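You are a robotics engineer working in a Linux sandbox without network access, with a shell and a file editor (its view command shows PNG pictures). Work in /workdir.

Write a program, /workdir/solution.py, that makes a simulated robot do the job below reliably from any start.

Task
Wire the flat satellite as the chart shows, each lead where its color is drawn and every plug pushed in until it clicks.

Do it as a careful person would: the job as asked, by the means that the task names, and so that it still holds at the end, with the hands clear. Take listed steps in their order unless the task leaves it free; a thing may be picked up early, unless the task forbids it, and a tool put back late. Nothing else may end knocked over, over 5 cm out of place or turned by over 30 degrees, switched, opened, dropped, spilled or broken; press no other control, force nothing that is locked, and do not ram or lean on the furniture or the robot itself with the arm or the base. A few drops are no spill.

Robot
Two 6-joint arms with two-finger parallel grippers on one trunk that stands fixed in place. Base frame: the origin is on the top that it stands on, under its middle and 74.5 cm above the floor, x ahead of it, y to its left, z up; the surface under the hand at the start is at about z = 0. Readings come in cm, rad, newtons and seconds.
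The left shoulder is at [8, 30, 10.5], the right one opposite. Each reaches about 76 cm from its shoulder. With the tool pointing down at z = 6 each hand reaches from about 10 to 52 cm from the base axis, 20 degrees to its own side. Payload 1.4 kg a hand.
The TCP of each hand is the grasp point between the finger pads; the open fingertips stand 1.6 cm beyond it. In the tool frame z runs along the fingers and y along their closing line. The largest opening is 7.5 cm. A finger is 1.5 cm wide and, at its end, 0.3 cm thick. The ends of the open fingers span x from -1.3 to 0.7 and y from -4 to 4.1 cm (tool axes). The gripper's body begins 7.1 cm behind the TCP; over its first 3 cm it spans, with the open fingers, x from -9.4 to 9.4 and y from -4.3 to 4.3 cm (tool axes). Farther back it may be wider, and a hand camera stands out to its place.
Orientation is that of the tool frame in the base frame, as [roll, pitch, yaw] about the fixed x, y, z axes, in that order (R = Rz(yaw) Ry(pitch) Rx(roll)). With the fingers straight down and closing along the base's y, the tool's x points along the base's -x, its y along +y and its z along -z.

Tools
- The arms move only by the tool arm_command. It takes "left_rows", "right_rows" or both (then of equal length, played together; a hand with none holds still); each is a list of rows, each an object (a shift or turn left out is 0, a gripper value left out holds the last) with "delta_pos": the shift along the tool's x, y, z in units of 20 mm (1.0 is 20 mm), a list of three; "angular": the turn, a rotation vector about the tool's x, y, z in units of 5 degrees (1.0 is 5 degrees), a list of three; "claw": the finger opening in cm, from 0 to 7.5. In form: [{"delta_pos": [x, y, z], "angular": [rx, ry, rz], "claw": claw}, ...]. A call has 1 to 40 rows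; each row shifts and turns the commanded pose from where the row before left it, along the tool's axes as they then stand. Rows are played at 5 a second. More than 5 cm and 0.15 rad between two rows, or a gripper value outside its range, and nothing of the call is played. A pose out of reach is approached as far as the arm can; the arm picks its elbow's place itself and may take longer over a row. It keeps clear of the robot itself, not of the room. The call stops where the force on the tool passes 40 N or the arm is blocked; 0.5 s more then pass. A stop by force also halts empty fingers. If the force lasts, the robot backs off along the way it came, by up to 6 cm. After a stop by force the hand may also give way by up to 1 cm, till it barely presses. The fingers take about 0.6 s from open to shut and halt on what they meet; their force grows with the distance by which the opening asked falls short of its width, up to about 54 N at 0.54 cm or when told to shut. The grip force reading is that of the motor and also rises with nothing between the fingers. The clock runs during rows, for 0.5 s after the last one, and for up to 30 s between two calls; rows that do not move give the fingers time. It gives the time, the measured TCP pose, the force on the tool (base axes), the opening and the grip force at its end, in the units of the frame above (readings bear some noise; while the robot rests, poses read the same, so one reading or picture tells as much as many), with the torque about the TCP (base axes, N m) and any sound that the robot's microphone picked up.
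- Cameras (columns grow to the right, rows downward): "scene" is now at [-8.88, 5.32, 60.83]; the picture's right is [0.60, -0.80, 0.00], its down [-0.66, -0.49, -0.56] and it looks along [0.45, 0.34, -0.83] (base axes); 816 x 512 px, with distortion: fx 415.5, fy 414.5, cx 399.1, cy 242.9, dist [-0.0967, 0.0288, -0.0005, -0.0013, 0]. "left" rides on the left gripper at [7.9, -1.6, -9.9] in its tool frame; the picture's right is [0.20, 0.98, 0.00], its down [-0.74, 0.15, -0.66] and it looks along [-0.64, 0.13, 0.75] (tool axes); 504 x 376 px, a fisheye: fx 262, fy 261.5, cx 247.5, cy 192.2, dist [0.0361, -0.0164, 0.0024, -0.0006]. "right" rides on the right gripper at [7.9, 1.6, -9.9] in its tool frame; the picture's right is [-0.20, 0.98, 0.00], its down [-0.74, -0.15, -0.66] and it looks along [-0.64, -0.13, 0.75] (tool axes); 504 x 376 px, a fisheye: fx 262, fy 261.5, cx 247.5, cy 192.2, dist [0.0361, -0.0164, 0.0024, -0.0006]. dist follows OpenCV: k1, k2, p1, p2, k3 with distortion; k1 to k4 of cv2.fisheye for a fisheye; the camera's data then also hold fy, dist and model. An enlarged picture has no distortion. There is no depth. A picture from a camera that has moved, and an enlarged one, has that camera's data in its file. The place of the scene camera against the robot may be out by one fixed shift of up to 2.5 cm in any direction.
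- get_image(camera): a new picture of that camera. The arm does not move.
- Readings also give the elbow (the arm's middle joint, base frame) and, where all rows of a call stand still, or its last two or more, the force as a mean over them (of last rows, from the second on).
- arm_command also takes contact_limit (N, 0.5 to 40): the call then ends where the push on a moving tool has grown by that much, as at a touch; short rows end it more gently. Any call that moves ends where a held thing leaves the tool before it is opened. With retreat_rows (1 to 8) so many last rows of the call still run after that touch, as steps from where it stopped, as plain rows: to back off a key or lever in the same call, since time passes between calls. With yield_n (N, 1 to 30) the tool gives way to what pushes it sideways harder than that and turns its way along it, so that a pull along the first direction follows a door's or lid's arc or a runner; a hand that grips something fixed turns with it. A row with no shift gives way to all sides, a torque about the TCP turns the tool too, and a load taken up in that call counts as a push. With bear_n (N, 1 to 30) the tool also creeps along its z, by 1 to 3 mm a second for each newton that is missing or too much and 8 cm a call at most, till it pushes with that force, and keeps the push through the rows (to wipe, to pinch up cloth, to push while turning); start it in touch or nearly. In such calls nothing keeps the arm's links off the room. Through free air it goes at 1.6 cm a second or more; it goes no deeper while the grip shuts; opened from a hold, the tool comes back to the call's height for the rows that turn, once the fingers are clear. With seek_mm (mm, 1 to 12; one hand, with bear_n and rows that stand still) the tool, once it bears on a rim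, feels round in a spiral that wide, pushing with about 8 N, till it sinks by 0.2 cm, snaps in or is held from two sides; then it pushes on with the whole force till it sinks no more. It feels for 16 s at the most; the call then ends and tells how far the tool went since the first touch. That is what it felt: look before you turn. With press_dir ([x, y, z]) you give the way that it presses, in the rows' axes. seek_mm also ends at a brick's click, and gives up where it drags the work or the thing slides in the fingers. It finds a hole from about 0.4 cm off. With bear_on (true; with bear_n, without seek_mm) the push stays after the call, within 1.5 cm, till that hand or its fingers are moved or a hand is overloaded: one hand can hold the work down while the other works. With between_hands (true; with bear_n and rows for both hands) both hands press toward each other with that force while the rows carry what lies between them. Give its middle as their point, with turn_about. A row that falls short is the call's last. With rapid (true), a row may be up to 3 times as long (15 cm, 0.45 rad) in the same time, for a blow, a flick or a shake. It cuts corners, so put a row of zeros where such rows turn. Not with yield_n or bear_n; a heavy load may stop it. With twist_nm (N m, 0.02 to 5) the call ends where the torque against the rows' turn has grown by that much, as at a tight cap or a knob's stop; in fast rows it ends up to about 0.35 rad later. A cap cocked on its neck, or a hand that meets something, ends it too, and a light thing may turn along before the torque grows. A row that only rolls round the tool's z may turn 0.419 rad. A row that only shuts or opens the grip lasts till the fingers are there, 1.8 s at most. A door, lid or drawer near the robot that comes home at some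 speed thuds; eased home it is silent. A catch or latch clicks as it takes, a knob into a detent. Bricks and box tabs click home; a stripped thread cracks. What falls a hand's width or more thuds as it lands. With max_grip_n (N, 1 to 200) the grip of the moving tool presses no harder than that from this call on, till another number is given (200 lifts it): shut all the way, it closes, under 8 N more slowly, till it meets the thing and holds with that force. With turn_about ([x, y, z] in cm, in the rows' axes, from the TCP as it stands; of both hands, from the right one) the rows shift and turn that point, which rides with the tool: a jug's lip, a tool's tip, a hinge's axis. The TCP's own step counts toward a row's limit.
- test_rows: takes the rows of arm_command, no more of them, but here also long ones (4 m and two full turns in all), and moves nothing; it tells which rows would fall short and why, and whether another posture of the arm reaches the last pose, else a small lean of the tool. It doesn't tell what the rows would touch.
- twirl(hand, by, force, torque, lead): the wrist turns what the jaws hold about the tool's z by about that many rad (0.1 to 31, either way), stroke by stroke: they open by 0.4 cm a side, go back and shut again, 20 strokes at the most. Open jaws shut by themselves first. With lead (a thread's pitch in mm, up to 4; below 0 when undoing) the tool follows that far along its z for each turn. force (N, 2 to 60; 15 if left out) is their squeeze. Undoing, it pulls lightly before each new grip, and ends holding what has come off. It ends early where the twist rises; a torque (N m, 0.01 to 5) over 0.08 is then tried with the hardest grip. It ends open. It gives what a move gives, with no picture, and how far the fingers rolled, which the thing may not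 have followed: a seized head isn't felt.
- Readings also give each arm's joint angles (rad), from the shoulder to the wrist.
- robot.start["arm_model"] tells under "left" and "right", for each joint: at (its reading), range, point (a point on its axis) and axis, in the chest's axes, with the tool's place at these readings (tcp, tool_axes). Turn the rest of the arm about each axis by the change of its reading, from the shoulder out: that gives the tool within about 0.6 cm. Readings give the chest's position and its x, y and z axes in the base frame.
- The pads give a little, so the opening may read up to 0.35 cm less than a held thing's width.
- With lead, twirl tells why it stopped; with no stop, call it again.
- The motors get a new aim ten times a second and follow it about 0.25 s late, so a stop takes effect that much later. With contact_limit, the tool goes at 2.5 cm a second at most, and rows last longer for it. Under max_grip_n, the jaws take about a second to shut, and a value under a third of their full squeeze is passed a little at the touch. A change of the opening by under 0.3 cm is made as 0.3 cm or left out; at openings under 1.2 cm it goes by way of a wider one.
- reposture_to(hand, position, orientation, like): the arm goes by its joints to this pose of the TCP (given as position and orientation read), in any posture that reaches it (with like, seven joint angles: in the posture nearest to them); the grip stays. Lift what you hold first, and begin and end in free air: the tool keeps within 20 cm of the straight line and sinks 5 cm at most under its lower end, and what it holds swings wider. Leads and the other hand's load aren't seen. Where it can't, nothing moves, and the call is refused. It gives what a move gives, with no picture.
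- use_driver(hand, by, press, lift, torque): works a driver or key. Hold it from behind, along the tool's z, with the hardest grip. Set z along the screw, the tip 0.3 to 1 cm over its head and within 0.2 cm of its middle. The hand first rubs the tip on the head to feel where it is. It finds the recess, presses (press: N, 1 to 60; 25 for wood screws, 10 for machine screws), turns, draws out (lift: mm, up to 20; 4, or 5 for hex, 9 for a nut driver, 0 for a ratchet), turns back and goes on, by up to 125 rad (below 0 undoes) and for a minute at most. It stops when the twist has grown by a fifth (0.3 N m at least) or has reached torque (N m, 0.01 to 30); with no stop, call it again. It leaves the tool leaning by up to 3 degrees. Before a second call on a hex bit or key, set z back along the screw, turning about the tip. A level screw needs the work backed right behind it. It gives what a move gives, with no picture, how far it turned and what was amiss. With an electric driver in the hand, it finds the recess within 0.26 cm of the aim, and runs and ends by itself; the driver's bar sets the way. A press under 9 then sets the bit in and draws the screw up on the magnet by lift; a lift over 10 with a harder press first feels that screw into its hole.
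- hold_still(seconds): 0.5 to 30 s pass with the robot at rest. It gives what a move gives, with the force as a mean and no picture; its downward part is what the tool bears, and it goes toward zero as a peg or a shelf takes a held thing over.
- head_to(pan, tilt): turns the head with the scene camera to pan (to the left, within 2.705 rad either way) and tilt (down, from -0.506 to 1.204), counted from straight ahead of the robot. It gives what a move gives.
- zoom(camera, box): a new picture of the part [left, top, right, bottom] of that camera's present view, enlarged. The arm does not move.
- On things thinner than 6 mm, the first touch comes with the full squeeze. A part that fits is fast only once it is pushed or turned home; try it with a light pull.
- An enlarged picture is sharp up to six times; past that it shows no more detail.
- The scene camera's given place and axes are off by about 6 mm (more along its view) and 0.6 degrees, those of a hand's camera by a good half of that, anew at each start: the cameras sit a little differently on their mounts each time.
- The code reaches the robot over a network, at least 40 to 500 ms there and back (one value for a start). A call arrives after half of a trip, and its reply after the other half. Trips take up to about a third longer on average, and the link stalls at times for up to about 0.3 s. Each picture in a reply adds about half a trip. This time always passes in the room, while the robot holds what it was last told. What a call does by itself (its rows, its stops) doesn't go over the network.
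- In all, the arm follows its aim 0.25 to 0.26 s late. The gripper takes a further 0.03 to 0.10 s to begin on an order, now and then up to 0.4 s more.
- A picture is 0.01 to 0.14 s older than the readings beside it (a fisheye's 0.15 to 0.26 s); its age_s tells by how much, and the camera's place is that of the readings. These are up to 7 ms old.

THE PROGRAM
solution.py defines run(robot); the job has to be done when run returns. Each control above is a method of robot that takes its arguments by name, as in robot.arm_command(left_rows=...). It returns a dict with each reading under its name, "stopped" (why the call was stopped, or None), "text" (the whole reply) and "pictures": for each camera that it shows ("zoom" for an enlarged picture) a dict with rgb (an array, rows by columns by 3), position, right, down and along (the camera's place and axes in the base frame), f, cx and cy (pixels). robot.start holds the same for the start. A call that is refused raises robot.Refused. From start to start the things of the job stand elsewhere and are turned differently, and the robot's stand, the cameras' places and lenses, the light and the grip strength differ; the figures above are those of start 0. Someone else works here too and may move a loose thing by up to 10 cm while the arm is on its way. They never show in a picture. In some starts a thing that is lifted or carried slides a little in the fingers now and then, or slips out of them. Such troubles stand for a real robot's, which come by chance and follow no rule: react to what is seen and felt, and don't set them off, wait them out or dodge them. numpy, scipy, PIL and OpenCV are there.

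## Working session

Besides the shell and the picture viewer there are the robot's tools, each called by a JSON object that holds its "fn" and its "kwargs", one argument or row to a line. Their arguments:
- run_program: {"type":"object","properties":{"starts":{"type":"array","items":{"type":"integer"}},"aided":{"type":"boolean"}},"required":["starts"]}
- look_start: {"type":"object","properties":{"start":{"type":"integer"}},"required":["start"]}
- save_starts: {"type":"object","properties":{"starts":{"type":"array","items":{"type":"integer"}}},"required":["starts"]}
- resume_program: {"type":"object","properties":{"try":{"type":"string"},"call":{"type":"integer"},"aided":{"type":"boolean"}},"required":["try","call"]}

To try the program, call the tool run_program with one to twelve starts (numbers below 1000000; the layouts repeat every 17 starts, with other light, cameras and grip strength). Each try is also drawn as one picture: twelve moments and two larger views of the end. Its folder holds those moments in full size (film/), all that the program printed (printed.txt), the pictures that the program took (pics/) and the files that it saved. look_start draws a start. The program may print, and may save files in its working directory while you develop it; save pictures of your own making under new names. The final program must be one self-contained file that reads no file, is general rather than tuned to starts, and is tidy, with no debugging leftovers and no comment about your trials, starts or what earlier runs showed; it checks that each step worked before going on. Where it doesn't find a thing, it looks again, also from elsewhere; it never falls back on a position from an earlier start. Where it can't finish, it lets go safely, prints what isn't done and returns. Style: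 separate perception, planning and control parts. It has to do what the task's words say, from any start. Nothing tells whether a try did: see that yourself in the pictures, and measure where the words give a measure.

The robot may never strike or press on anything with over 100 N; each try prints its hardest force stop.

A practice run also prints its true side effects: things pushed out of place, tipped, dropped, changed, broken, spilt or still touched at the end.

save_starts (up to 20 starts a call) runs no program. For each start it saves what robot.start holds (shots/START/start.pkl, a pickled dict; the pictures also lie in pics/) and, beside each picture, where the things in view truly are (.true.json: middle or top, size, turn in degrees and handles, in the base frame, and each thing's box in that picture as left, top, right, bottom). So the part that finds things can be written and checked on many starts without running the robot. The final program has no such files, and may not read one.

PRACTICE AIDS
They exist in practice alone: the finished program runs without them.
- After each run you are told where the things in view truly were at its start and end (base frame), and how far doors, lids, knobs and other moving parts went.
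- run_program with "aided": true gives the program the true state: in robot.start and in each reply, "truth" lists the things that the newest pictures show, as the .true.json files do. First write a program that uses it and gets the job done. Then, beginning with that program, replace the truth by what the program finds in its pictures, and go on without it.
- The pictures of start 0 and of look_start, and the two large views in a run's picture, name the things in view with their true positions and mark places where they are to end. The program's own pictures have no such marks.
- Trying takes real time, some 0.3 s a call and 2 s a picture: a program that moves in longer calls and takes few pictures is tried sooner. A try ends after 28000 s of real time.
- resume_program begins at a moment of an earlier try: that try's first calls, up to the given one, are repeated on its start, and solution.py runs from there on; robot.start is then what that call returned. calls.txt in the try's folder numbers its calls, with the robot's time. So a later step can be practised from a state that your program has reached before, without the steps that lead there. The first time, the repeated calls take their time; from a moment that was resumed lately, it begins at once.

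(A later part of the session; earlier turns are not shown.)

```bash
cd /workdir; cat src/b_perception.py
```

```text
# ======================================================================================================
# Perception
# ======================================================================================================

class View:
    """A picture with its camera."""

    def __init__(self, picture):
        self.rgb = np.ascontiguousarray(picture['rgb'])
        axes = np.array([picture[key] for key in ('right', 'down', 'along')], float).T
        self.pose = Pose(picture['position'], Rotation.from_matrix(axes).as_matrix())
        self.f = np.array([picture['f'], picture.get('fy', picture['f'])], float)
        self.c = np.array([picture['cx'], picture['cy']], float)
        self.model, self.dist = picture.get('model'), np.array(picture.get('dist', []), float)
        self.size = np.array(self.rgb.shape[1::-1])

    def at(self, pose):
        other = copy.copy(self)
        other.pose = pose
        return other

    def within(self, frame):
        """The same view, with its camera given in that frame."""
        return self.at(frame.inv() @ self.pose)

    def project(self, points):
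        local = (np.asarray(points, float) - self.pose.p) @ self.pose.R
        xy, z = local[..., :2], local[..., 2:]
        if self.model == 'fisheye':
            r = np.linalg.norm(xy, axis=-1, keepdims=True) + 1e-9
            angle = np.minimum(np.arctan2(r, z), 1.6)
            return self.c + self.f * xy / r * angle * np.polyval(np.r_[self.dist[::-1], 1], angle ** 2)
        xy = np.clip(xy / np.maximum(z, 1e-3), -2, 2)
        if self.model:
            k1, k2, p1, p2, k3 = self.dist
            x, y = xy[..., 0], xy[..., 1]
            r2 = x * x + y * y
            gain = 1 + r2 * (k1 + r2 * (k2 + r2 * k3))
            xy = np.stack([x * gain + 2 * p1 * x * y + p2 * (r2 + 2 * x * x), y * gain + p1 * (r2 + 2 * y * y) + 2 * p2 * x * y], -1)
        return self.c + self.f * xy

    def rays(self, pixels):
        pixels = np.asarray(pixels, float)
        flat = ((pixels - self.c) / self.f).reshape(-1, 1, 2)
        if self.model == 'fisheye':
            flat = cv2.fisheye.undistortPoints(flat, np.eye(3), self.dist)
        elif self.model:
            flat = cv2.undistortPoints(flat, np.eye(3), self.dist)
        rays = np.concatenate([flat.reshape(pixels.shape), np.ones(pixels.shape[:-1] + (1,))], -1) @ self.pose.R.T
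        return rays / np.linalg.norm(rays, axis=-1, keepdims=True)

    def on_plane(self, pixels, z):
        rays = self.rays(pixels)
        return self.pose.p + rays * (z - self.pose.p[2]) / np.minimum(rays[..., 2:], -1e-3)

    def shows(self, pixels, margin=0):
        return np.all((pixels >= margin) & (pixels <= self.size - 1 - margin), axis=-1)

    def top_view(self, area, scale, z=0.0):
        """The plane at height z, x along the rows and y along the columns; also where it is in the picture."""
        x, y = np.meshgrid(np.arange(area[0], area[1], 1 / scale), np.arange(area[2], area[3], 1 / scale), indexing='ij')
        pixels = self.project(np.stack([x, y, np.full_like(x, z)], -1))
        return sample(self.rgb, pixels), self.shows(pixels)


def sample(image, pixels):
    flat = np.asarray(pixels, np.float32).reshape(-1, pixels.shape[-2], 2)
    values = cv2.remap(image, flat, None, cv2.INTER_LINEAR, borderMode=cv2.BORDER_REPLICATE)
    return values.reshape(pixels.shape[:-1] + image.shape[2:])


def blur(image, sigma):
    return cv2.GaussianBlur(image, (0, 0), sigma)


def ramp(value, low, high):
    return np.clip((value - low) / (high - low), 0, 1)


def tones(rgb):
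    """Brightness and two color differences, on a compressed scale."""
    v = np.log(rgb.astype(np.float32) + 25)
    return np.stack([v.mean(-1), v[..., 0] - v[..., 2], v[..., 1] - (v[..., 0] + v[..., 2]) / 2], -1)


def color_match(rgb, color):
    hue, saturation, value = np.moveaxis(cv2.cvtColor(rgb.astype(np.float32) / 255, cv2.COLOR_RGB2HSV), -1, 0)
    low, high, least = HUES[color]
    off = np.abs((hue - (low + high) / 2 + 180) % 360 - 180) - (high - low) / 2
    return (ramp(-off, -2, 2) * ramp(saturation, least - 0.1, least + 0.05) * ramp(value, 0.03, 0.07)).astype(np.float32)


def darkness(rgb):
    value = rgb.max(-1).astype(np.float32)
    return ramp(value / np.percentile(value, 80), 0.65, 0.35)


def subpixel_peak(score):
    """Row and column of the highest score, and that score; 0 where it lies on the rim."""
    _, peak, _, (col, row) = cv2.minMaxLoc(score)
    at = np.array([row, col], float)
    if not (0 < row < score.shape[0] - 1 and 0 < col < score.shape[1] - 1):
        return at, 0.0
    for k, (a, b, c) in enumerate((score[row - 1:row + 2, col], score[row, col - 1:col + 2])):
        at[k] += 0.5 * (a - c) / min(a - 2 * b + c, -1e-9)
    return at, peak


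def thick_spots(match):
    """Pixels in the middle of the patches of a color and the patches' half widths there, thickest first."""
    mask = cv2.morphologyEx((match > 0.5).astype(np.uint8), cv2.MORPH_CLOSE, np.ones((3, 3), np.uint8))
    half = blur(cv2.distanceTransform(mask, cv2.DIST_L2, 5), 1.0)
    rows, cols = np.nonzero((half >= cv2.dilate(half, np.ones((5, 5), np.uint8))) & (half > 1.5))
    order = np.argsort(-half[rows, cols])
    return np.c_[cols, rows][order].astype(float), half[rows, cols][order] + 0.3


# ------------------------------------------------------------------------------------------ the board

def find_board(view):
    """Rough pose of the board in a wide picture, and how well it matches."""
    scale, area = 3, (0, 80, -45, 65)
    top = tones(blur(view.top_view(area, scale, LID_Z)[0], 0.6))
    x, y = np.meshgrid(np.arange(-10, 19, 1 / scale), np.arange(-22, 23, 1 / scale), indexing='ij')
    sight = view.pose.p - view.on_plane(view.c, LID_Z)
    best = (None, 0.0)
    for yaw in np.radians(np.arange(-30, 31, 2)):
        u, v, _ = np.moveaxis(np.stack([x, y, 0 * x], -1) @ Rz(yaw), -1, 0)
        drawn = np.full(x.shape + (3,), 135, np.uint8)
        for depth, shade in ((3.0, 0.7), (1.5, 0.7), (0.0, 1.0)):
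            du, dv, _ = depth * sight / sight[2] @ Rz(yaw)
            for name, (x0, x1, y0, y1) in BOXES.items():
                drawn[(u - du > x0) & (u - du < x1) & (v - dv > y0) & (v - dv < y1)] = shade * np.array(LID_COLORS[name])
        mask = ((u > -8) & (u < 15) & (v > -18) & (v < 19)).astype(np.float32)
        score = np.nan_to_num(cv2.matchTemplate(top, tones(drawn), cv2.TM_CCOEFF_NORMED, mask=mask), posinf=0)
        _, peak, _, (col, row) = cv2.minMaxLoc(score)
        if peak > best[1]:
            best = (Pose([area[0] + row / scale + 10, area[2] + col / scale + 22, LID_Z], Rz(yaw)), peak)
    return best


def find_ring(view, xy, reach):
    """Middle of the socket's ring near xy and how clear it is, for a view in the board frame."""
    scale, half = 20, 1.5
    top, seen = view.top_view(np.repeat(xy, 2) + np.array([-1, 1, -1, 1]) * (half + reach), scale)
    if seen.mean() < 0.9:
        return None, 0.0
    gx, gy = np.gradient(blur(tones(top), 1.0), axis=(0, 1))
    xx, cross, yy = (gx * gx).sum(-1), (gx * gy).sum(-1), (gy * gy).sum(-1)
    edges = (np.stack([xx - yy, 2 * cross], -1) / (xx + yy + 1e-4)[..., None]).astype(np.float32)
    u, v = np.meshgrid(*[np.arange(-half, half + 1e-6, 1 / scale)] * 2, indexing='ij')
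    r, angle = np.hypot(u, v), np.arctan2(v, u)
    weight = np.exp(-((r - RING_RADIUS) / 0.06) ** 2) + np.exp(-((r - 0.48) / 0.08) ** 2)
    ring = (np.stack([np.cos(2 * angle), np.sin(2 * angle)], -1) * (weight / weight.sum())[..., None]).astype(np.float32)
    at, peak = subpixel_peak(cv2.matchTemplate(edges, ring, cv2.TM_CCORR))
    return np.array(xy) - reach + at / scale, peak


def resect(view, points, pixels, prior, turn_sd):
    """The view moved so that the points fall on the pixels, held lightly to the prior pose; also the misses in cm."""
    points, pixels = np.array(points), np.array(pixels)
    cm = np.linalg.norm(points - view.pose.p, axis=1)[:, None] / view.f

    def placed(x):
        return view.at(Pose(prior.p + x[:3], rotv(x[3:]) @ prior.R))

    def misses(x):
        return (placed(x).project(points) - pixels) * cm

    x = np.r_[view.pose.p - prior.p, rvec(view.pose.R @ prior.R.T)]
    spread = np.repeat([3.0, turn_sd], 3)
    for soft in (0.2, 0.03):
        x = least_squares(lambda x: np.r_[misses(x).ravel(), 0.02 * x / spread], x, loss='cauchy', f_scale=soft, x_scale=spread).x
    return placed(x), np.linalg.norm(misses(x), axis=1)


def fit_rings(view, board):
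    """Exact pose of the bare board in an enlarged scene picture, and the number of rings that agree."""
    seen = view.within(board)
    prior = seen.pose
    for reach in (1.6, 0.3, 0.2):
        rings = [(xy, *find_ring(seen, xy, reach)) for xy in SOCKETS.values()]
        pairs = [(np.r_[xy, 0], seen.project(np.r_[at, 0])) for xy, at, score in rings if score > 0.35]
        if len(pairs) < 6:
            return None, 0
        seen, miss = resect(seen, *zip(*pairs), prior, turn_sd=0.015)
    return view.pose @ seen.pose.inv(), int((miss < 0.06).sum())


class BoardMap:
    """Top view of the lids, by whose lettering any later picture is placed against the board."""

    def __init__(self, view, board):
        self.maps = {scale: self.flatten(view.within(board), 0, scale)[0] for scale in (6, 16)}
        spots = [(x, y) for x0, x1, y0, y1 in BOXES.values() for x in (x0 + 1.3, x0 + 3.0, x1 - 2.4, x1 - 1.3)
                 for y in np.linspace(y0 + 1.3, y1 - 1.3, int((y1 - y0) / 1.5))]
        self.spots = [spot for spot in spots if np.ptp(self.maps[16][self.window(spot, 16, 16)]) > 0.3]

    @staticmethod
    def flatten(view, pad, scale):
        top, seen = view.top_view(np.array(BOARD_AREA) + np.array([-1, 1, -1, 1]) * pad / scale, 2 * scale)
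        return blur(tones(top)[..., 0], 1.6)[::2, ::2].copy(), seen[::2, ::2]

    @staticmethod
    def window(spot, scale, half, pad=0):
        i, j = np.round((np.array(spot) - BOARD_AREA[::2]) * scale).astype(int)
        return np.s_[i - half:i + half + 2 * pad + 1, j - half:j + half + 2 * pad + 1]

    def matches(self, view, scale, half, reach):
        """For each spot in view: its place, and how well it matches at each shift."""
        pad, half = round(reach * scale), round(half * scale)
        top, seen = self.flatten(view, pad, scale)
        for spot in self.spots:
            window = self.window(spot, scale, half, pad)
            valid = cv2.erode(seen[window].astype(np.uint8), np.ones((2 * half + 1,) * 2, np.uint8))[half:-half, half:-half]
            if valid.any():
                patch = self.maps[scale][self.window(spot, scale, half)]
                yield np.r_[np.round(np.array(spot) * scale) / scale, 0], cv2.matchTemplate(top[window], patch, cv2.TM_CCOEFF_NORMED) * valid

    def locate(self, view, guess, reach):
        """Pose of the board in the frame that the view is given in, and the number of spots that agree."""
        seen = view.within(guess)
        prior = seen.pose
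        votes = [blur(cv2.dilate(np.maximum(score - 0.5, 0) ** 2, np.ones((3, 3))), 1.5) for _, score in self.matches(seen, 6, 1.6, reach)]
        if len(votes) < 6:
            return None, 0
        seen = seen.at(prior.moved(np.r_[round(reach * 6) - subpixel_peak(sum(votes))[0], 0] / 6))
        for scale, half, near in ((6, 1.5, 1.0), (6, 1.5, 0.7), (16, 1.1, 0.3), (16, 1.1, 0.2)):
            peaks = [(point, *subpixel_peak(score)) for point, score in self.matches(seen, scale, half, near)]
            pairs = [(point, seen.project(point + np.r_[at - round(near * scale), 0] / scale)) for point, at, peak in peaks if peak > 0.7]
            if len(pairs) < 6:
                return None, 0
            seen, miss = resect(seen, *zip(*pairs), prior, turn_sd=0.06)
        return view.pose @ seen.pose.inv(), int((miss < 0.04).sum())


# ------------------------------------------------------------------------------------------ the chart

def chart_pose(board, aside=0.0):
    """The chart's face: origin in the middle of its foot, x up the face, y to the left, z toward the reader."""
    return board @ Pose([CHART_FOOT, aside, -LID_Z], Ry(CHART_LEAN - np.pi / 2))


def read_chart(view, board):
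    """The two sockets of each color, from the dots at the ends of its line, and how far the chart stands
    to the left of the board; None if the dots are not all plain."""
    scale, area = 10, (2, 32, -35, 35)
    face = blur(view.within(chart_pose(board)).top_view(area, scale)[0], 1.0)
    paper = np.median(face[:200, 250:450].reshape(-1, 3), axis=0)
    face = np.clip(face * (paper.mean() / paper * [1.03, 1, 0.95]) ** 0.7, 0, 255)
    choices = []
    for color in HUES:
        dots = []
        for pixel, half in zip(*thick_spots(color_match(face, color))):
            dot = pixel[::-1] / scale + area[::2]
            if 0.6 < half / scale < 1.5 and all(np.linalg.norm(dot - other[:2]) > 3 for other in dots):
                dots.append((*dot, color))
        choices.append(list(itertools.combinations(dots[:3], 2)))
    places, best = np.array(list(SOCKETS.values())), (1.5, None)
    for pairs in itertools.product(*choices):
        dots = sorted(sum(pairs, ()), reverse=True)
        dots = [dot for row in (dots[:5], dots[5:]) for dot in sorted(row, key=lambda dot: -dot[1])]
        drawn = np.array([[up, left, 1] for up, left, _ in dots])
        miss = np.abs(drawn @ np.linalg.lstsq(drawn, places, rcond=None)[0] - places).max()
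        if miss < best[0]:
            wiring = {color: [name for name, dot in zip(SOCKETS, dots) if dot[2] == color] for color in HUES}
            best = (miss, (wiring, drawn[:, 1].mean() - places[:, 1].mean()))
    return best[1]


# ------------------------------------------------------------------------------------ plugs and fingers

class Outline:
    """Points on a thing's outline in its own frame, each with the way along the outline, the way out, and its part."""

    def __init__(self, pieces):
        rows = [np.broadcast_arrays(*piece[:3], np.full(3, piece[3])) for piece in pieces]
        self.points, self.along, self.out, part = (np.concatenate(column) for column in zip(*rows))
        self.part = part[:, 0]

    def seen(self, view):
        """Pixels and outward unit normals, for a view in the thing's frame."""
        pixels = view.project(self.points)
        along = view.project(self.points + 0.01 * self.along) - pixels
        normal = along[:, ::-1] * [1, -1] / (np.linalg.norm(along, axis=1, keepdims=True) + 1e-9)
        return pixels, normal * np.sign(((view.project(self.points + 0.01 * self.out) - pixels) * normal).sum(1, keepdims=True))


def find_edges(tone, likeness, pixels, normal, part, reach):
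    """How far along each normal the part ends, in pixels, and how clearly."""
    steps, rows = np.arange(-reach - 2.5, reach + 2.6, 0.5), np.arange(len(pixels))
    at = pixels[:, None] + steps[:, None] * normal[:, None]
    tone, like = sample(tone, at), sample(likeness, at)[rows, :, part]
    slope = np.linalg.norm(tone[:, 5:-3] - tone[:, 3:-5], axis=-1)
    score = np.sqrt(slope) * like[:, :-8] * (1 - 0.7 * like[:, 8:]) * np.exp(-0.5 * (steps[4:-4] / reach) ** 2)
    k = score.argmax(1).clip(2, slope.shape[1] - 3)
    k = k + np.array([slope[rows, k + d] for d in (-1, 0, 1)]).argmax(0) - 1
    a, b, c = (slope[rows, k + d] for d in (-1, 0, 1))
    offset = steps[4:-4][k] + 0.5 * np.clip(0.5 * (a - c) / np.minimum(a - 2 * b + c, -1e-6), -1, 1)
    return offset, ramp(score.max(1), 0.03, 0.2)


def robust_loss(z, plain):
    """Cauchy loss and its derivatives, but plain squares for the last few terms."""
    rho = np.array([np.log1p(z), 1 / (1 + z), -1 / (1 + z) ** 2])
    rho[:, -plain:] = z[-plain:], np.ones(plain), np.zeros(plain)
    return rho


def fit_outline(view, outline_from, place, spread, likeness, reaches, usable=None):
    """The pose place(x) whose outline lies on the picture's edges, x held to 0 within the spread;
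    also the share of each part's outline that was found."""
    tone, x = blur(tones(view.rgb), 0.8), np.zeros(len(spread))
    for reach in reaches:
        seen = view.within(place(x))
        outline, scale = outline_from(seen.pose.p), view.f[0] / np.linalg.norm(seen.pose.p)
        pixels, normal = outline.seen(seen)
        offset, weight = find_edges(tone, likeness, pixels, normal, outline.part, max(2.0, round(reach * scale)))
        free = view.shows(pixels, 3) & (usable(pixels) if usable else True)
        noise = 0.5 + 0.015 * scale

        def misses(x):
            return (((view.project(place(x) @ outline.points) - pixels) * normal).sum(1) - offset) / noise

        x = least_squares(lambda x: np.r_[misses(x) * weight * free, x / spread], x, x_scale=spread, max_nfev=30,
                          f_scale=max(1, 0.25 * reach * scale / noise), loss=lambda z: robust_loss(z, len(spread))).x
    found = (np.abs(misses(x)) < 1.5) * weight
    parts = [free & (outline.part == k) for k in range(likeness.shape[2])]
    return place(x), np.array([found[part].sum() / max(5, part.sum()) for part in parts])


def finger_corners(opening, side):
    return (FINGER + [0, opening / 2, 0]) * [1, side, 1]


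def finger_outline(eye, opening):
    pieces = []
    for side in (-1, 1):
        corners = finger_corners(opening, side)
        flat = (corners - eye)[:, :2] / (corners - eye)[:, 2:]
        hull = corners[cv2.convexHull(flat.astype(np.float32) * 1000, returnPoints=False)[:, 0]]
        for a, b in zip(hull, np.roll(hull, 1, 0)):
            if max(a[2], b[2]) > 1:
                points = np.linspace(a, b, 12)[1:-1]
                pieces.append((points[points[:, 2] > -0.5], unit(b - a), unit((a + b) / 2 - corners.mean(0)), 0))
    return Outline(pieces)


def find_fingers(view, opening):
    """Shift of the fingers from their nominal place and the share of their outline found, for a view in the tool frame."""
    outline = finger_outline(view.pose.p, opening)
    normal, light = outline.seen(view)[1], blur(tones(view.rgb)[..., 0], 1.0)
    grid = np.stack(np.meshgrid(*[np.arange(-0.9, 0.91, 0.1)] * 3), -1).reshape(-1, 3)
    pixels = view.project(outline.points + grid[:, None])
    step = np.clip(sample(light, pixels + 1.5 * normal) - sample(light, pixels - 1.5 * normal), -0.3, 0.3)
    first = grid[step.mean(1).argmax()]
    likeness = np.dstack([0.3 + 0.7 * darkness(blur(view.rgb, 0.8))] * 2)
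    pose, found = fit_outline(view, lambda eye: finger_outline(eye, opening), lambda x: Pose(first + x), np.full(3, 0.3), likeness, (0.15, 0.1))
    return pose.p, found[0]


def finger_test(view, opening):
    """Test for pixels that no finger covers, for a view in the tool frame."""
    mask = np.zeros(view.rgb.shape[:2], np.uint8)
    for side in (-1, 1):
        corners = finger_corners(opening, side)
        corners = np.r_[corners, corners[[2, 3, 6, 7]] + np.array([[-2, 0, -2], [0, 0, -2]] * 2)]
        cv2.fillConvexPoly(mask, cv2.convexHull(np.int32(view.project(corners).round())), 1)
    size = int(view.f[0] / 90) | 1
    mask = cv2.dilate(mask, np.ones((size, size), np.uint8)).astype(np.float32)
    return lambda pixels: sample(mask, pixels) < 0.5


def plug_outline(eye):
    """Outline of a plug's body (part 0), pin (1) and strain relief (2) as seen from the eye."""
    far = np.hypot(eye[0], eye[1]) + 1e-9
    u = np.array([eye[0], eye[1], 0]) / far
    v, pieces = np.cross(UP, u), []

    def radial(angle):
        return np.multiply.outer(np.cos(angle), u) + np.multiply.outer(np.sin(angle), v)

    def sides(z0, z1, r0, r1, count, part):
        t = np.linspace(0, 1, count)[:, None]
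        for sign in (-1, 1):
            way = radial(sign * np.arccos(min(r0 / far, 1)))
            pieces.append(((z0 + t * (z1 - z0)) * UP + (r0 + t * (r1 - r0)) * way, UP, way, part))

    def arc(height, radius, angles, end, part):
        pieces.append((height * UP + radius * radial(angles), radial(angles + np.pi / 2), end * UP, part))

    near, hidden = np.linspace(-1.13, 1.13, 13), 0.8 * BODY_R * abs(eye[2]) / far
    sides(-1.1, 1.2, BODY_R, BODY_R, 14, 0)
    sides(BODY_END + 0.1 + min(hidden, 0.8) * (eye[2] < 0), PIN_END - 0.1, PIN_R, PIN_R, 4, 1)
    sides(-BODY_END - 0.2 - min(hidden, 0.6) * (eye[2] > 0), RELIEF_END + 0.1, RELIEF_R[0] - 0.03, RELIEF_R[1] + 0.015, 4, 2)
    arc(PIN_END - 0.05, PIN_R, near[1::2] + np.pi * (eye[2] > PIN_END), 1, 1)
    for end, root in ((1, PIN_R), (-1, RELIEF_R[0])):
        arc(end * BODY_END, root if end * eye[2] > BODY_END else BODY_R, near, end, 0)
    return Outline(pieces)


def plug_likeness(rgb, color):
    """For each pixel, how like it is to a plug's body, pin and strain relief."""
    rgb = blur(rgb, 0.8)
    match = color_match(rgb, color)
    return np.stack([match, 0.6 * (1 - 0.7 * match), darkness(rgb) * (1 - match)], -1).astype(np.float32)


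def best_plug(view, poses, shifts, likeness, usable=None):
    """Of these poses, each tried with these shifts in its own frame, the one that looks most like a plug; also its score."""
    best = (None, -1.0)
    for pose in poses:
        seen = view.within(pose)
        outline = plug_outline(seen.pose.p)
        step = max(1.0, 0.15 * view.f[0] / np.linalg.norm(seen.pose.p)) * outline.seen(seen)[1]
        pixels = seen.project(outline.points + shifts[:, None])
        inside, outside = (sample(likeness, pixels + sign * step)[:, np.arange(len(step)), outline.part] for sign in (-1, 1))
        gain = (inside - 0.7 * outside - 0.3) * np.array([1, 0.5, 0.7])[outline.part]
        score = (gain * view.shows(pixels) * (usable(pixels) if usable else 1)).mean(1)
        ends = sample(likeness, seen.project(np.outer([-3.3, -2.8, -2.0, 2.0, 2.8, 3.3], UP) + shifts[:, None]))
        score += 0.03 * (ends[..., 0] @ [1, 1, 0, -1, -1, -1] + ends[..., 2] @ [0, 0, 2, -1, 0, 0])
        if score.max() > best[1]:
            best = (Pose(pose @ shifts[score.argmax()], pose.R), score.max())
    return best


def find_held_plug(view, color, opening, angles):
    """Pose of the plug between the fingers and the shares of its outline found, for a view in the tool frame."""
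    likeness, usable = plug_likeness(view.rgb, color), finger_test(view, opening)
    shifts = np.array([(x, 0, z) for x in np.arange(-1.2, 1.21, 0.15) for z in np.arange(-1.5, 2.2, 0.15)])
    first, _ = best_plug(view, [Pose([-0.3, 0, 0.7], Ry(angle)) for angle in np.arange(*angles, 0.08)], shifts, likeness, usable)
    return fit_outline(view, plug_outline, lambda x: Pose(first.p + x[:3], Rx(x[3]) @ Ry(x[4]) @ first.R),
                       np.array([0.6, 0.15, 0.6, 0.04, 0.2]), likeness, (0.2, 0.12, 0.07), usable)


def find_loose_plugs(view, color, room, usable=None):
    """The plugs of a color that lie about, clearest first, each with its score."""
    likeness = plug_likeness(view.rgb, color)
    shifts = np.array([(0, y, z) for y in (-0.2, 0, 0.2) for z in np.arange(-0.9, 0.91, 0.15)])
    tried, plugs = [room.board @ socket_point(name, BODY_END) for name, seated in room.seated.items() if seated == color], []
    for pixel, half in zip(*thick_spots(likeness[..., 0])):
        ray = view.rays(pixel)
        middle = room.resting_point(view.pose.p, ray)
        if (middle is None or len(tried) > 8 or not 0.38 < half * np.linalg.norm(middle - view.pose.p) / view.f[0] < 1.4
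                or any(np.linalg.norm(np.cross(point - view.pose.p, ray)) < 1.3 for point in tried)):
            continue
        tried.append(middle)
        first, score = best_plug(view, [plug_pose(middle, yaw) for yaw in np.arange(0, 2 * np.pi, 0.2)], shifts, likeness, usable)
        if score < 0.12:
            continue
        across = unit(np.cross(ray, UP))
        axes = np.array([across, np.cross(ray, across), ray])
        plug, found = fit_outline(view, plug_outline, lambda x: plug_pose(first.p + x[:3] @ axes, heading(first.R[:, 2]) + x[3], x[4]),
                                  np.array([0.5, 0.5, 0.4, 0.3, 0.08]), likeness, (0.25, 0.15, 0.1), usable)
        if found[0] > 0.45 and all(np.linalg.norm(plug.p - other.p) > 1.2 for other, _ in plugs):
            plugs.append((plug, score))
    return sorted(plugs, key=lambda plug: -plug[1])


def find_cable(view, color):
    """Points on the table where the picture shows this lead's color."""
    rows, cols = np.nonzero(color_match(view.rgb, color) > 0.5)
    return view.on_plane(np.c_[cols, rows][::4], 0.3)


def refine_plug(view, color, guess, usable):
    """Exact pose of a lying plug in an enlarged picture, and the shares of its outline found."""
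    likeness, yaw, ray = plug_likeness(view.rgb, color), heading(guess.R[:, 2]), unit(guess.p - view.pose.p)
    shifts = np.array([(0, y, z) for y in np.arange(-0.45, 0.46, 0.15) for z in np.arange(-0.6, 0.61, 0.2)])
    poses = [plug_pose(guess.p + depth * ray, yaw + turn, rise) for depth in (-0.6, 0.6) for turn in (-0.15, 0, 0.15) for rise in (0.3, 0, -0.3, -0.6)]
    first, _ = best_plug(view, poses, shifts, likeness, usable)
    yaw, rise = heading(first.R[:, 2]), np.arcsin(first.R[2, 2])
    return fit_outline(view, plug_outline, lambda x: plug_pose(first.p + x[:3], yaw + x[3], rise + x[4]),
                       np.array([0.7, 0.7, 0.7, 0.2, 0.3]), likeness, (0.3, 0.2, 0.12, 0.07), usable)


def look_into_socket(view, socket, color):
    """How plainly the socket's bare ring shows, and how plainly a plug stands in it, for a view in the board frame."""
    upright = Pose(socket_point(socket, BODY_END), DOWN)
    shifts = np.array(list(itertools.product((-0.15, 0, 0.15), repeat=3)))
    return find_ring(view, SOCKETS[socket], 0.3)[1], best_plug(view, [upright], shifts, plug_likeness(view.rgb, color))[1]


# ---------------------------------------------------------------------------------------- calibration

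def fit_arm(kin, sights, board, board_sd):
    """The arm's joint offsets and the board's pose that best explain the sights, which are pairs of joint
    readings and the tool's pose in the board frame as the hand camera saw it."""
    def board_at(x):
        return Pose([board.p[0] + x[6], board.p[1] + x[7], LID_Z], Rz(heading(board.R[:, 0]) + x[8]))

    spread = np.r_[np.full(6, 0.04), board_sd, board_sd, board_sd / 100]

    def misses(x):
        pairs = [(board_at(x) @ seen, kin.pose(joints + x[:6])) for joints, seen in sights]
        return np.concatenate([np.r_[(a.p - b.p) / 0.15, rvec(a.R @ b.R.T) / 0.008] for a, b in pairs] + [x / spread])

    x = least_squares(misses, np.r_[kin.offsets, 0, 0, 0], x_scale=spread, f_scale=2.0, loss=lambda z: robust_loss(z, 9)).x
    return x[:6], board_at(x)
```

```bash
cd /workdir; cat src/c_planning.py
```

```text
# ======================================================================================================
# Planning
# ======================================================================================================

OPEN, PICK_OPENING, PLUG_OPENING = 7.5, 2.7, 1.4
PIVOT = np.array([0.0, 0.0, -1.0])  # the point that a lightly held plug turns about, in the plug frame
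PINCH = np.array([-0.15, 0.0, 0.8])  # where that point is to lie between the pads, in the tool frame
WORK_LEAN, MOST_LEAN = 0.31, 0.76  # how far the hand should lean, and may lean, when the plug in it is upright
RIGHT_WALL = -37.0
LEAD_REACH = 25.0  # how far one plug of a lead may be taken from the other
# Places on the sides of the boxes, in the board frame, each with the way that the side faces.
TIPPING_WALLS = [(-3.0, 18.2, np.pi / 2), (8.4, 18.2, np.pi / 2), (-3.0, -17.0, -np.pi / 2), (8.4, -13.0, -np.pi / 2),
                 (-5.0, 12.0, np.pi), (-5.0, -12.0, np.pi), (2.4, -15.3, 0.0)]


def box_distance(points, low, high):
    beyond = np.maximum(np.subtract(low, points), np.subtract(points, high))
    return np.linalg.norm(np.maximum(beyond, 0), axis=-1) + np.minimum(beyond.max(-1), 0)


def rod_distance(points, a, b):
    along = np.subtract(b, a)
    share = np.clip((points - a) @ along / (along @ along), 0, 1)
    return np.linalg.norm(points - a - np.multiply.outer(share, along), axis=-1)


class Room:
    """What stands on the table: the board, the chart and the plugs already in."""

    def __init__(self, board):
        self.board, self.chart_aside, self.seated = board, 0.0, {}

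    def chart_distance(self, points):
        local = chart_pose(self.board, self.chart_aside).inv() @ points
        return box_distance(local, [0, -CHART_HALF_WIDTH, -20], [CHART_HEIGHT / np.cos(CHART_LEAN), CHART_HALF_WIDTH, 0.5])

    def box_distance(self, points):
        local = self.board.inv() @ points
        return np.min([box_distance(local, [x0, y0, -LID_Z], [x1, y1, 0]) for x0, x1, y0, y1 in BOXES.values()], axis=0)

    def stalks(self, height):
        """Foot and top of each seated plug with the first piece of its cable."""
        return [self.board @ [socket_point(name), socket_point(name, height)] for name in self.seated]

    def distance(self, points):
        """From these points to the nearest hard thing."""
        return min(self.chart_distance(points).min(), self.box_distance(points).min(), points[..., 1].min() - RIGHT_WALL,
                   *(rod_distance(points, foot, top).min() - BODY_R for foot, top in self.stalks(3.0)))

    def crowding(self, points):
        """How much these points get among the cables that rise from the seated plugs."""
        return sum(max(0.0, 1 - rod_distance(points, foot, top).min() / 4.0) for foot, top in self.stalks(9.0))

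    def resting_point(self, eye, ray):
        """Where on this line of sight the middle of a lying plug would be; None if no plug can lie there."""
        if ray[2] > -0.2:
            return None
        high, low = (eye + ray * (z + BODY_R - eye[2]) / ray[2] for z in (LID_Z, 0))
        if self.box_distance(high) < BODY_R + 0.01:
            return high
        in_range = -8 < low[0] < 62 and -36 < low[1] < 78
        return low if in_range and self.chart_distance(np.linspace(eye, low, 40)).min() > -1 else None

    def anchor(self, color):
        """Top of this lead's plug that is already in, if one is."""
        return next((self.board @ socket_point(name, 3.6) for name, seated in self.seated.items() if seated == color), None)


def hand_points(kin, opening):
    """Points all over the fingers, the body, the wrist and the camera of a hand, in the tool frame."""
    fingers = [(x, side * (opening / 2 + out), z)
               for z, back, thick in ((1.6, -0.5, 0.3), (0.3, -1.6, 0.55), (-1, -2.7, 0.8), (-2.5, -5, 1.2), (-4, -7.5, 1.6), (-5.3, -9.7, 2))
               for x in np.linspace(back, 0.6, 2 + int(-back / 1.3)) for side in (-1, 1) for out in (0, thick)]
    body = itertools.product(np.linspace(-9.4, 0.6, 6), np.linspace(-4.3, 4.3, 5), (-7.1, -10.1))
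    wrist = itertools.product((-7.9, -0.9), (-3, 3), (-13, -16, -19, -22, -25))
    camera = itertools.product((6.8, 8.7, 10.4), 1.6 * kin.sign + np.array([-1.9, 0, 1.9]), (-9.4, -11, -12.8))
    return np.array([*fingers, *body, *wrist, *camera])


def body_gap(kin, joints):
    """Room between the hand and the robot itself, beyond the berth that the robot keeps."""
    joints = joints - kin.offsets
    balls = np.array([(8.5, 1.8 * kin.sign, -11.8, 3.7), (-0.9, 0, -0.2, 4.4), (-1.6, 0, -6.9, 6.7), (-6.1, 0, -7.3, 6.6),
                      (-4.4, 0, -12, 5.5), (-4.4, 0, -17, 5.0), (-4.7, 0, -23.5, 7.5)])
    middles, (x, y) = kin.pose(joints) @ balls[:, :3], kin.base
    rods = ((*kin.upper_arm(joints), 2.2), ([x, y, 0], [x, y, 11.5], 3.5), ([x + 2, -y, 0], [x - 1, -y, 37], 5.5), ([3, 0, 0], [-23, 0, 60], 1.0))
    blocks = (([x - 1.7, y - 8.5, -5], [x + 1.7, y + 8.5, 4.6]), ([-6.5, -2.7, -5], [1.4, 2.7, 5]))
    distances = [rod_distance(middles, a, b) - radius for a, b, radius in rods] + [box_distance(middles, *block) for block in blocks]
    return np.min(distances - balls[:, 3])


def hand_gap(kin, room, joints, points):
    """Room around these points of the hand, with the arm at these joints."""
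    return min(room.distance(kin.pose(joints) @ points), 2 * body_gap(kin, joints) - 1.4)


def clearance(kin, room, joints, points):
    """The same, but negative where the joints are near their limits."""
    return hand_gap(kin, room, joints, points) if kin.margin(joints) > 0.05 else -1.0


def leaning(yaw, lean, side=0.0):
    """Tool axes for fingers that point down and, by the lean, along the yaw; the camera is on the other side."""
    return Rz(yaw) @ Ry(-lean) @ Rx(side) @ DOWN


def near_joints(kin, pose):
    """Joints that put the tool at this place, leaning outward as little as the arm needs; None if none do."""
    across = np.cross(unit([*(pose.p[:2] - kin.base), 0]), UP)
    for lean in np.arange(0, 1.0, 0.04):
        joints = kin.joints(Pose(pose.p, rotv(lean * across) @ pose.R))
        joints[5] = np.clip(joints[5], *(kin.range[5] + kin.offsets[5] + [0.09, -0.09]))
        if kin.margin(joints) > 0.08:
            return joints
    return None


def plan_route(kin, room, start, goal, opening, anchor=None):
    """Joints to pass through from the start to the goal: up, across and down, with as much room as needed."""
    points, best = hand_points(kin, opening), (-np.inf, None)
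    ends = [hand_gap(kin, room, joints, points) for joints in (start, goal)]

    def rise(joints, height):
        pose = kin.pose(joints)
        steps = [near_joints(kin, pose.moved(lift * UP)) for lift in np.linspace(0, height - pose.p[2], 4)[1:] if lift > 0.2]
        return [joints] + [step for step in steps if step is not None and body_gap(kin, step) > min(0.7, body_gap(kin, joints) - 0.1)]

    def routes():
        heights = (13.0, 16.0, 20.0) if opening == PLUG_OPENING else (15.0, 19.0, 23.0)
        columns = [(rise(start, height), rise(goal, height)[::-1]) for height in heights]
        for up, down in columns:
            for via in ([], [np.r_[up[-1][0], down[0][1:]]], [np.r_[down[0][0], up[-1][1:]]]):
                yield up, via, down
        chance = np.random.default_rng(0)
        for up, down in columns * 25:
            via = (up[-1] + down[0]) / 2 + chance.normal(0, [0.25, 0.2, 0.2, 0.25, 0.1, 0.4])
            if kin.margin(via) > 0.05 and kin.pose(via).p[2] > 10:
                yield up, [via], down

    for up, via, down in routes():
        legs = [up[-1], *via, down[0]]
        samples = np.concatenate([np.linspace(a, b, 4 + int(8 * np.abs(a - b).max())) for a, b in zip(legs, legs[1:])])
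        gap = min(hand_gap(kin, room, joints, points) for joints in samples)
        if anchor is not None:
            spans = [np.linalg.norm(kin.pose(joints).p - anchor) for joints in samples]
            gap = min(gap, max(LEAD_REACH + 6, spans[0] + 2.1, spans[-1] + 2.1) - max(spans))
        if gap > best[0] + 0.2:
            best = (gap, up[1:] + via + down)
        if gap > min(2.0, min(ends) + 1.0):
            break
    return best[1] if best[0] > min(0.1, *ends) - 0.4 else None


def plan_lookout(kin, room, point, height=17.0, back=11.0, turn=0.0):
    """Joints from which the hand camera sees this point; None if there are none."""
    azimuth, out = heading(point[:2] - kin.base), np.linalg.norm(point[:2] - kin.base)
    for radius in sorted(np.arange(15.0, 52.0), key=lambda radius: abs(radius - out + back))[:14]:
        place = np.r_[kin.base + radius * np.array([np.cos(azimuth), np.sin(azimuth)]), height]
        joints = near_joints(kin, Pose(place, leaning(azimuth + turn, 0.1)))
        if joints is not None and clearance(kin, room, joints, hand_points(kin, OPEN)) > 2.5:
            return joints
    return None


class Grasp:
    """A way to take a lying plug. It is `direct` if the plug can then be tipped upright and plugged in."""

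    def __init__(self, plug, forward, lean=0.0, turn=0.0, side=0.0, aside=0.0):
        self.plug, self.style, self.direct = plug, (forward, lean, turn, side, aside), forward and lean < 0.2
        self.cost = 10 * (not self.direct) + 3 * abs(lean + 0.2 * forward) + 4 * abs(turn) + 5 * abs(side) + 1.5 * abs(aside)

    def tool(self):
        forward, lean, turn, side, aside = self.style
        R = leaning(heading(self.plug.R[:, 2]) + np.pi * forward + turn, lean, side)
        pose = Pose(self.plug @ (PIVOT * forward) - R @ (PINCH + [0, aside, 0]), R)
        lowest = min((pose @ finger_corners(PLUG_OPENING, k))[:, 2].min() for k in (-1, 1))
        return pose.moved(max(0.0, underside(self.plug) - lowest) * UP)

    def hover(self, kin):
        """Joints from which the hand camera has a close look at the plug."""
        return near_joints(kin, self.tool() @ Pose([0, 0, -4.5]))

    def fits(self, kin, room, least):
        """Whether the hand has at least this much room for it."""
        points, joints = hand_points(kin, PICK_OPENING), kin.joints(self.tool())
        if kin.margin(joints) < 0.07 + 0.1 * least or hand_gap(kin, room, joints, points) < least:
            return False
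        hover = self.hover(kin)
        return hover is not None and clearance(kin, room, hover, points) > least


def plan_grasp(kin, room, plug, failed=()):
    """The best way for this arm to take the plug, unlike those that failed on it; None if there is none."""
    styles = itertools.product((True, False), (-0.6, -0.5, -0.35, -0.2, -0.1, 0, 0.15, 0.3, 0.45, 0.6), (0, -0.17, 0.17, -0.33, 0.33),
                               (0, -0.18, 0.18, -0.35, 0.35), (0, -0.55, 0.55))
    failed = [grasp.tool() for grasp in failed if np.linalg.norm(grasp.plug.p - plug.p) < 2.0]
    for grasp in sorted((Grasp(plug, *style) for style in styles), key=lambda grasp: grasp.cost):
        if grasp.fits(kin, room, 0.15) and all(grasp.tool().apart(pose)[1] > 0.25 for pose in failed):
            return grasp
    return None


def plan_laying(kin, worker, room, held, start, others, anchor):
    """Tool pose in which this arm lays its plug down where the working arm can take it directly; None if there is none.
    `held` is the plug's pose in the tool frame, `start` its pose where it lay, `others` are points on the other leads."""
    choices = []
    for x, y in itertools.product(np.arange(-17, 20, 3.0), np.arange(-34, 40, 3.0)):
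        spot = room.board @ [x, y, BODY_R - LID_Z]
        if room.distance(spot[None]) > 5.5 and (anchor is None or np.linalg.norm(spot - anchor) < LEAD_REACH - 2):
            inward = worker.base - spot[:2]
            cost = (np.linalg.norm(spot - start.p) / 10 + abs(np.linalg.norm(inward) - 28) / 8
                    - 0.6 * np.linalg.norm(others - spot, axis=1).min(initial=5))
            choices += [(cost + 0.6 * abs(wrap(yaw - heading(start.R[:, 2]))) + 1.2 * abs(wrap(yaw - heading(inward))), tuple(spot), yaw)
                        for yaw in np.arange(0, 2 * np.pi, 0.3)]
    axis = held.R[:, 2]
    forward, points = axis[0] > 0, hand_points(kin, PICK_OPENING)
    level = np.arctan2(-axis[2], axis[0]) if forward else np.arctan2(axis[2], -axis[0])
    for _, spot, yaw in sorted(choices):
        taking = worker.joints(Grasp(plug_pose(spot, yaw), True).tool())
        if abs(taking[5]) > 1.5 or clearance(worker, room, taking, hand_points(worker, PICK_OPENING)) < 2.0:
            continue
        for tilt in (0, 0.2, -0.2, 0.4, -0.4, 0.8, 1.2):
            R = leaning(yaw + np.pi * forward, np.clip(level + tilt, -0.6, 0.6))
            pose = Pose(spot - R @ held.p, R)
            pose = pose.moved((0.2 - min((pose @ points)[:, 2].min(), underside(pose @ held))) * UP)
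            if clearance(kin, room, kin.joints(pose), points) > 1.0 and near_joints(kin, pose.moved(4 * UP)) is not None:
                return pose
    return None


def plug_angle(held):
    """Angle from the fingers to the held plug's pin, toward the camera's side."""
    return np.arctan2(held.R[0, 2], held.R[2, 2])


def grip_depth(held):
    """How far the rear of the held plug's body lies between the fingers."""
    rear = held @ [0, 0, -BODY_END + 0.2]
    return min(FINGER[0, 2] - rear[2], FINGER[0, 0] - rear[0])


class Tipping:
    """The plug, held lightly, turns about the grip while its pin rests against the side of a box and the hand arcs over it."""
    LENGTH, DEPTH = 3.15, 1.25  # from the grip to the tip, and from the lid down to the tip

    def __init__(self, board, wall, held):
        self.wall, self.angle = board @ Pose([*wall[:2], 0], Rz(wall[2])), plug_angle(held)
        self.pinch = held @ [0, 0, PIN_END - self.LENGTH]
        self.first_lean = np.clip(self.angle - 1.0, WORK_LEAN, 0.62)

    def tool(self, share, gap=0.0):
        """Tool pose when this share of the turn is made, at a gap from the wall."""
        slant = (self.angle - self.first_lean) * (1 - share)
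        out = max(self.LENGTH * np.sin(slant) + PIN_R * np.cos(slant), (self.LENGTH - 1) * np.sin(slant) + BODY_R * np.cos(slant))
        up = self.LENGTH * np.cos(slant) - self.DEPTH - PIN_R * np.sin(slant)
        R = self.wall.R @ leaning(0, self.first_lean + (WORK_LEAN - self.first_lean) * share)
        return Pose(self.wall @ [out + gap, 0, up] - R @ self.pinch, R)


def plan_tipping(kin, room, held, near, anchor, failed=()):
    """The wall at which the held plug is best tipped upright, if possible not one that failed; None if there is none."""
    points, choices = hand_points(kin, PLUG_OPENING), []
    for number, wall in enumerate(TIPPING_WALLS):
        tipping = Tipping(room.board, wall, held)
        poses = [tipping.tool(0, 1.0).moved(3 * UP), tipping.tool(0, 1.0), tipping.tool(1)]
        if (min(clearance(kin, room, kin.joints(pose), points) for pose in poses) > -0.2
                and (anchor is None or np.linalg.norm(poses[0].p - anchor) < LEAD_REACH + 3)):
            crowding = sum(room.crowding(pose @ points) for pose in poses[1:])
            choices.append((np.linalg.norm(poses[0].p - near) / 15 + 2 * crowding + failed.count(wall), number))
    return TIPPING_WALLS[min(choices)[1]] if choices else None


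def over_socket(board, socket, held, yaw, height):
    """Tool pose that holds the plug upright, its tip at this height over the socket."""
    return board @ Pose(socket_point(socket, height + PIN_END), leaning(yaw, 0)) @ held.inv()


def plan_insertions(kin, room, held, socket):
    """The yaws against the board at which the held plug can be put into the socket, best first."""
    points, choices = hand_points(kin, PICK_OPENING), []
    sight = np.linspace([7.9, 1.6 * kin.sign, -9.9], [0, 0, 3], 10)
    for yaw in np.arange(-np.pi, np.pi, np.pi / 36):
        poses = [over_socket(room.board, socket, held, yaw, height) for height in (2.0, -1.0)]
        joints = [kin.joints(pose) for pose in poses]
        if min(kin.margin(q) for q in joints) > 0.1 and min(clearance(kin, room, q, points) for q in joints) > 0.3:
            pushing = joints[1] + kin.lead_for(joints[1], held.p, -24 * UP)
            cramped = max(0.0, 0.05 - kin.margin(pushing)) / 0.02 + 2 * max(0.0, 1.2 - body_gap(kin, pushing))
            crowding = 2 * room.crowding(poses[0] @ sight) + room.crowding(poses[1] @ points)
            choices.append((cramped + crowding + 0.5 * joints[1][5] ** 2 + 0.3 * yaw ** 2, yaw))
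    return [yaw for _, yaw in sorted(choices)]
```

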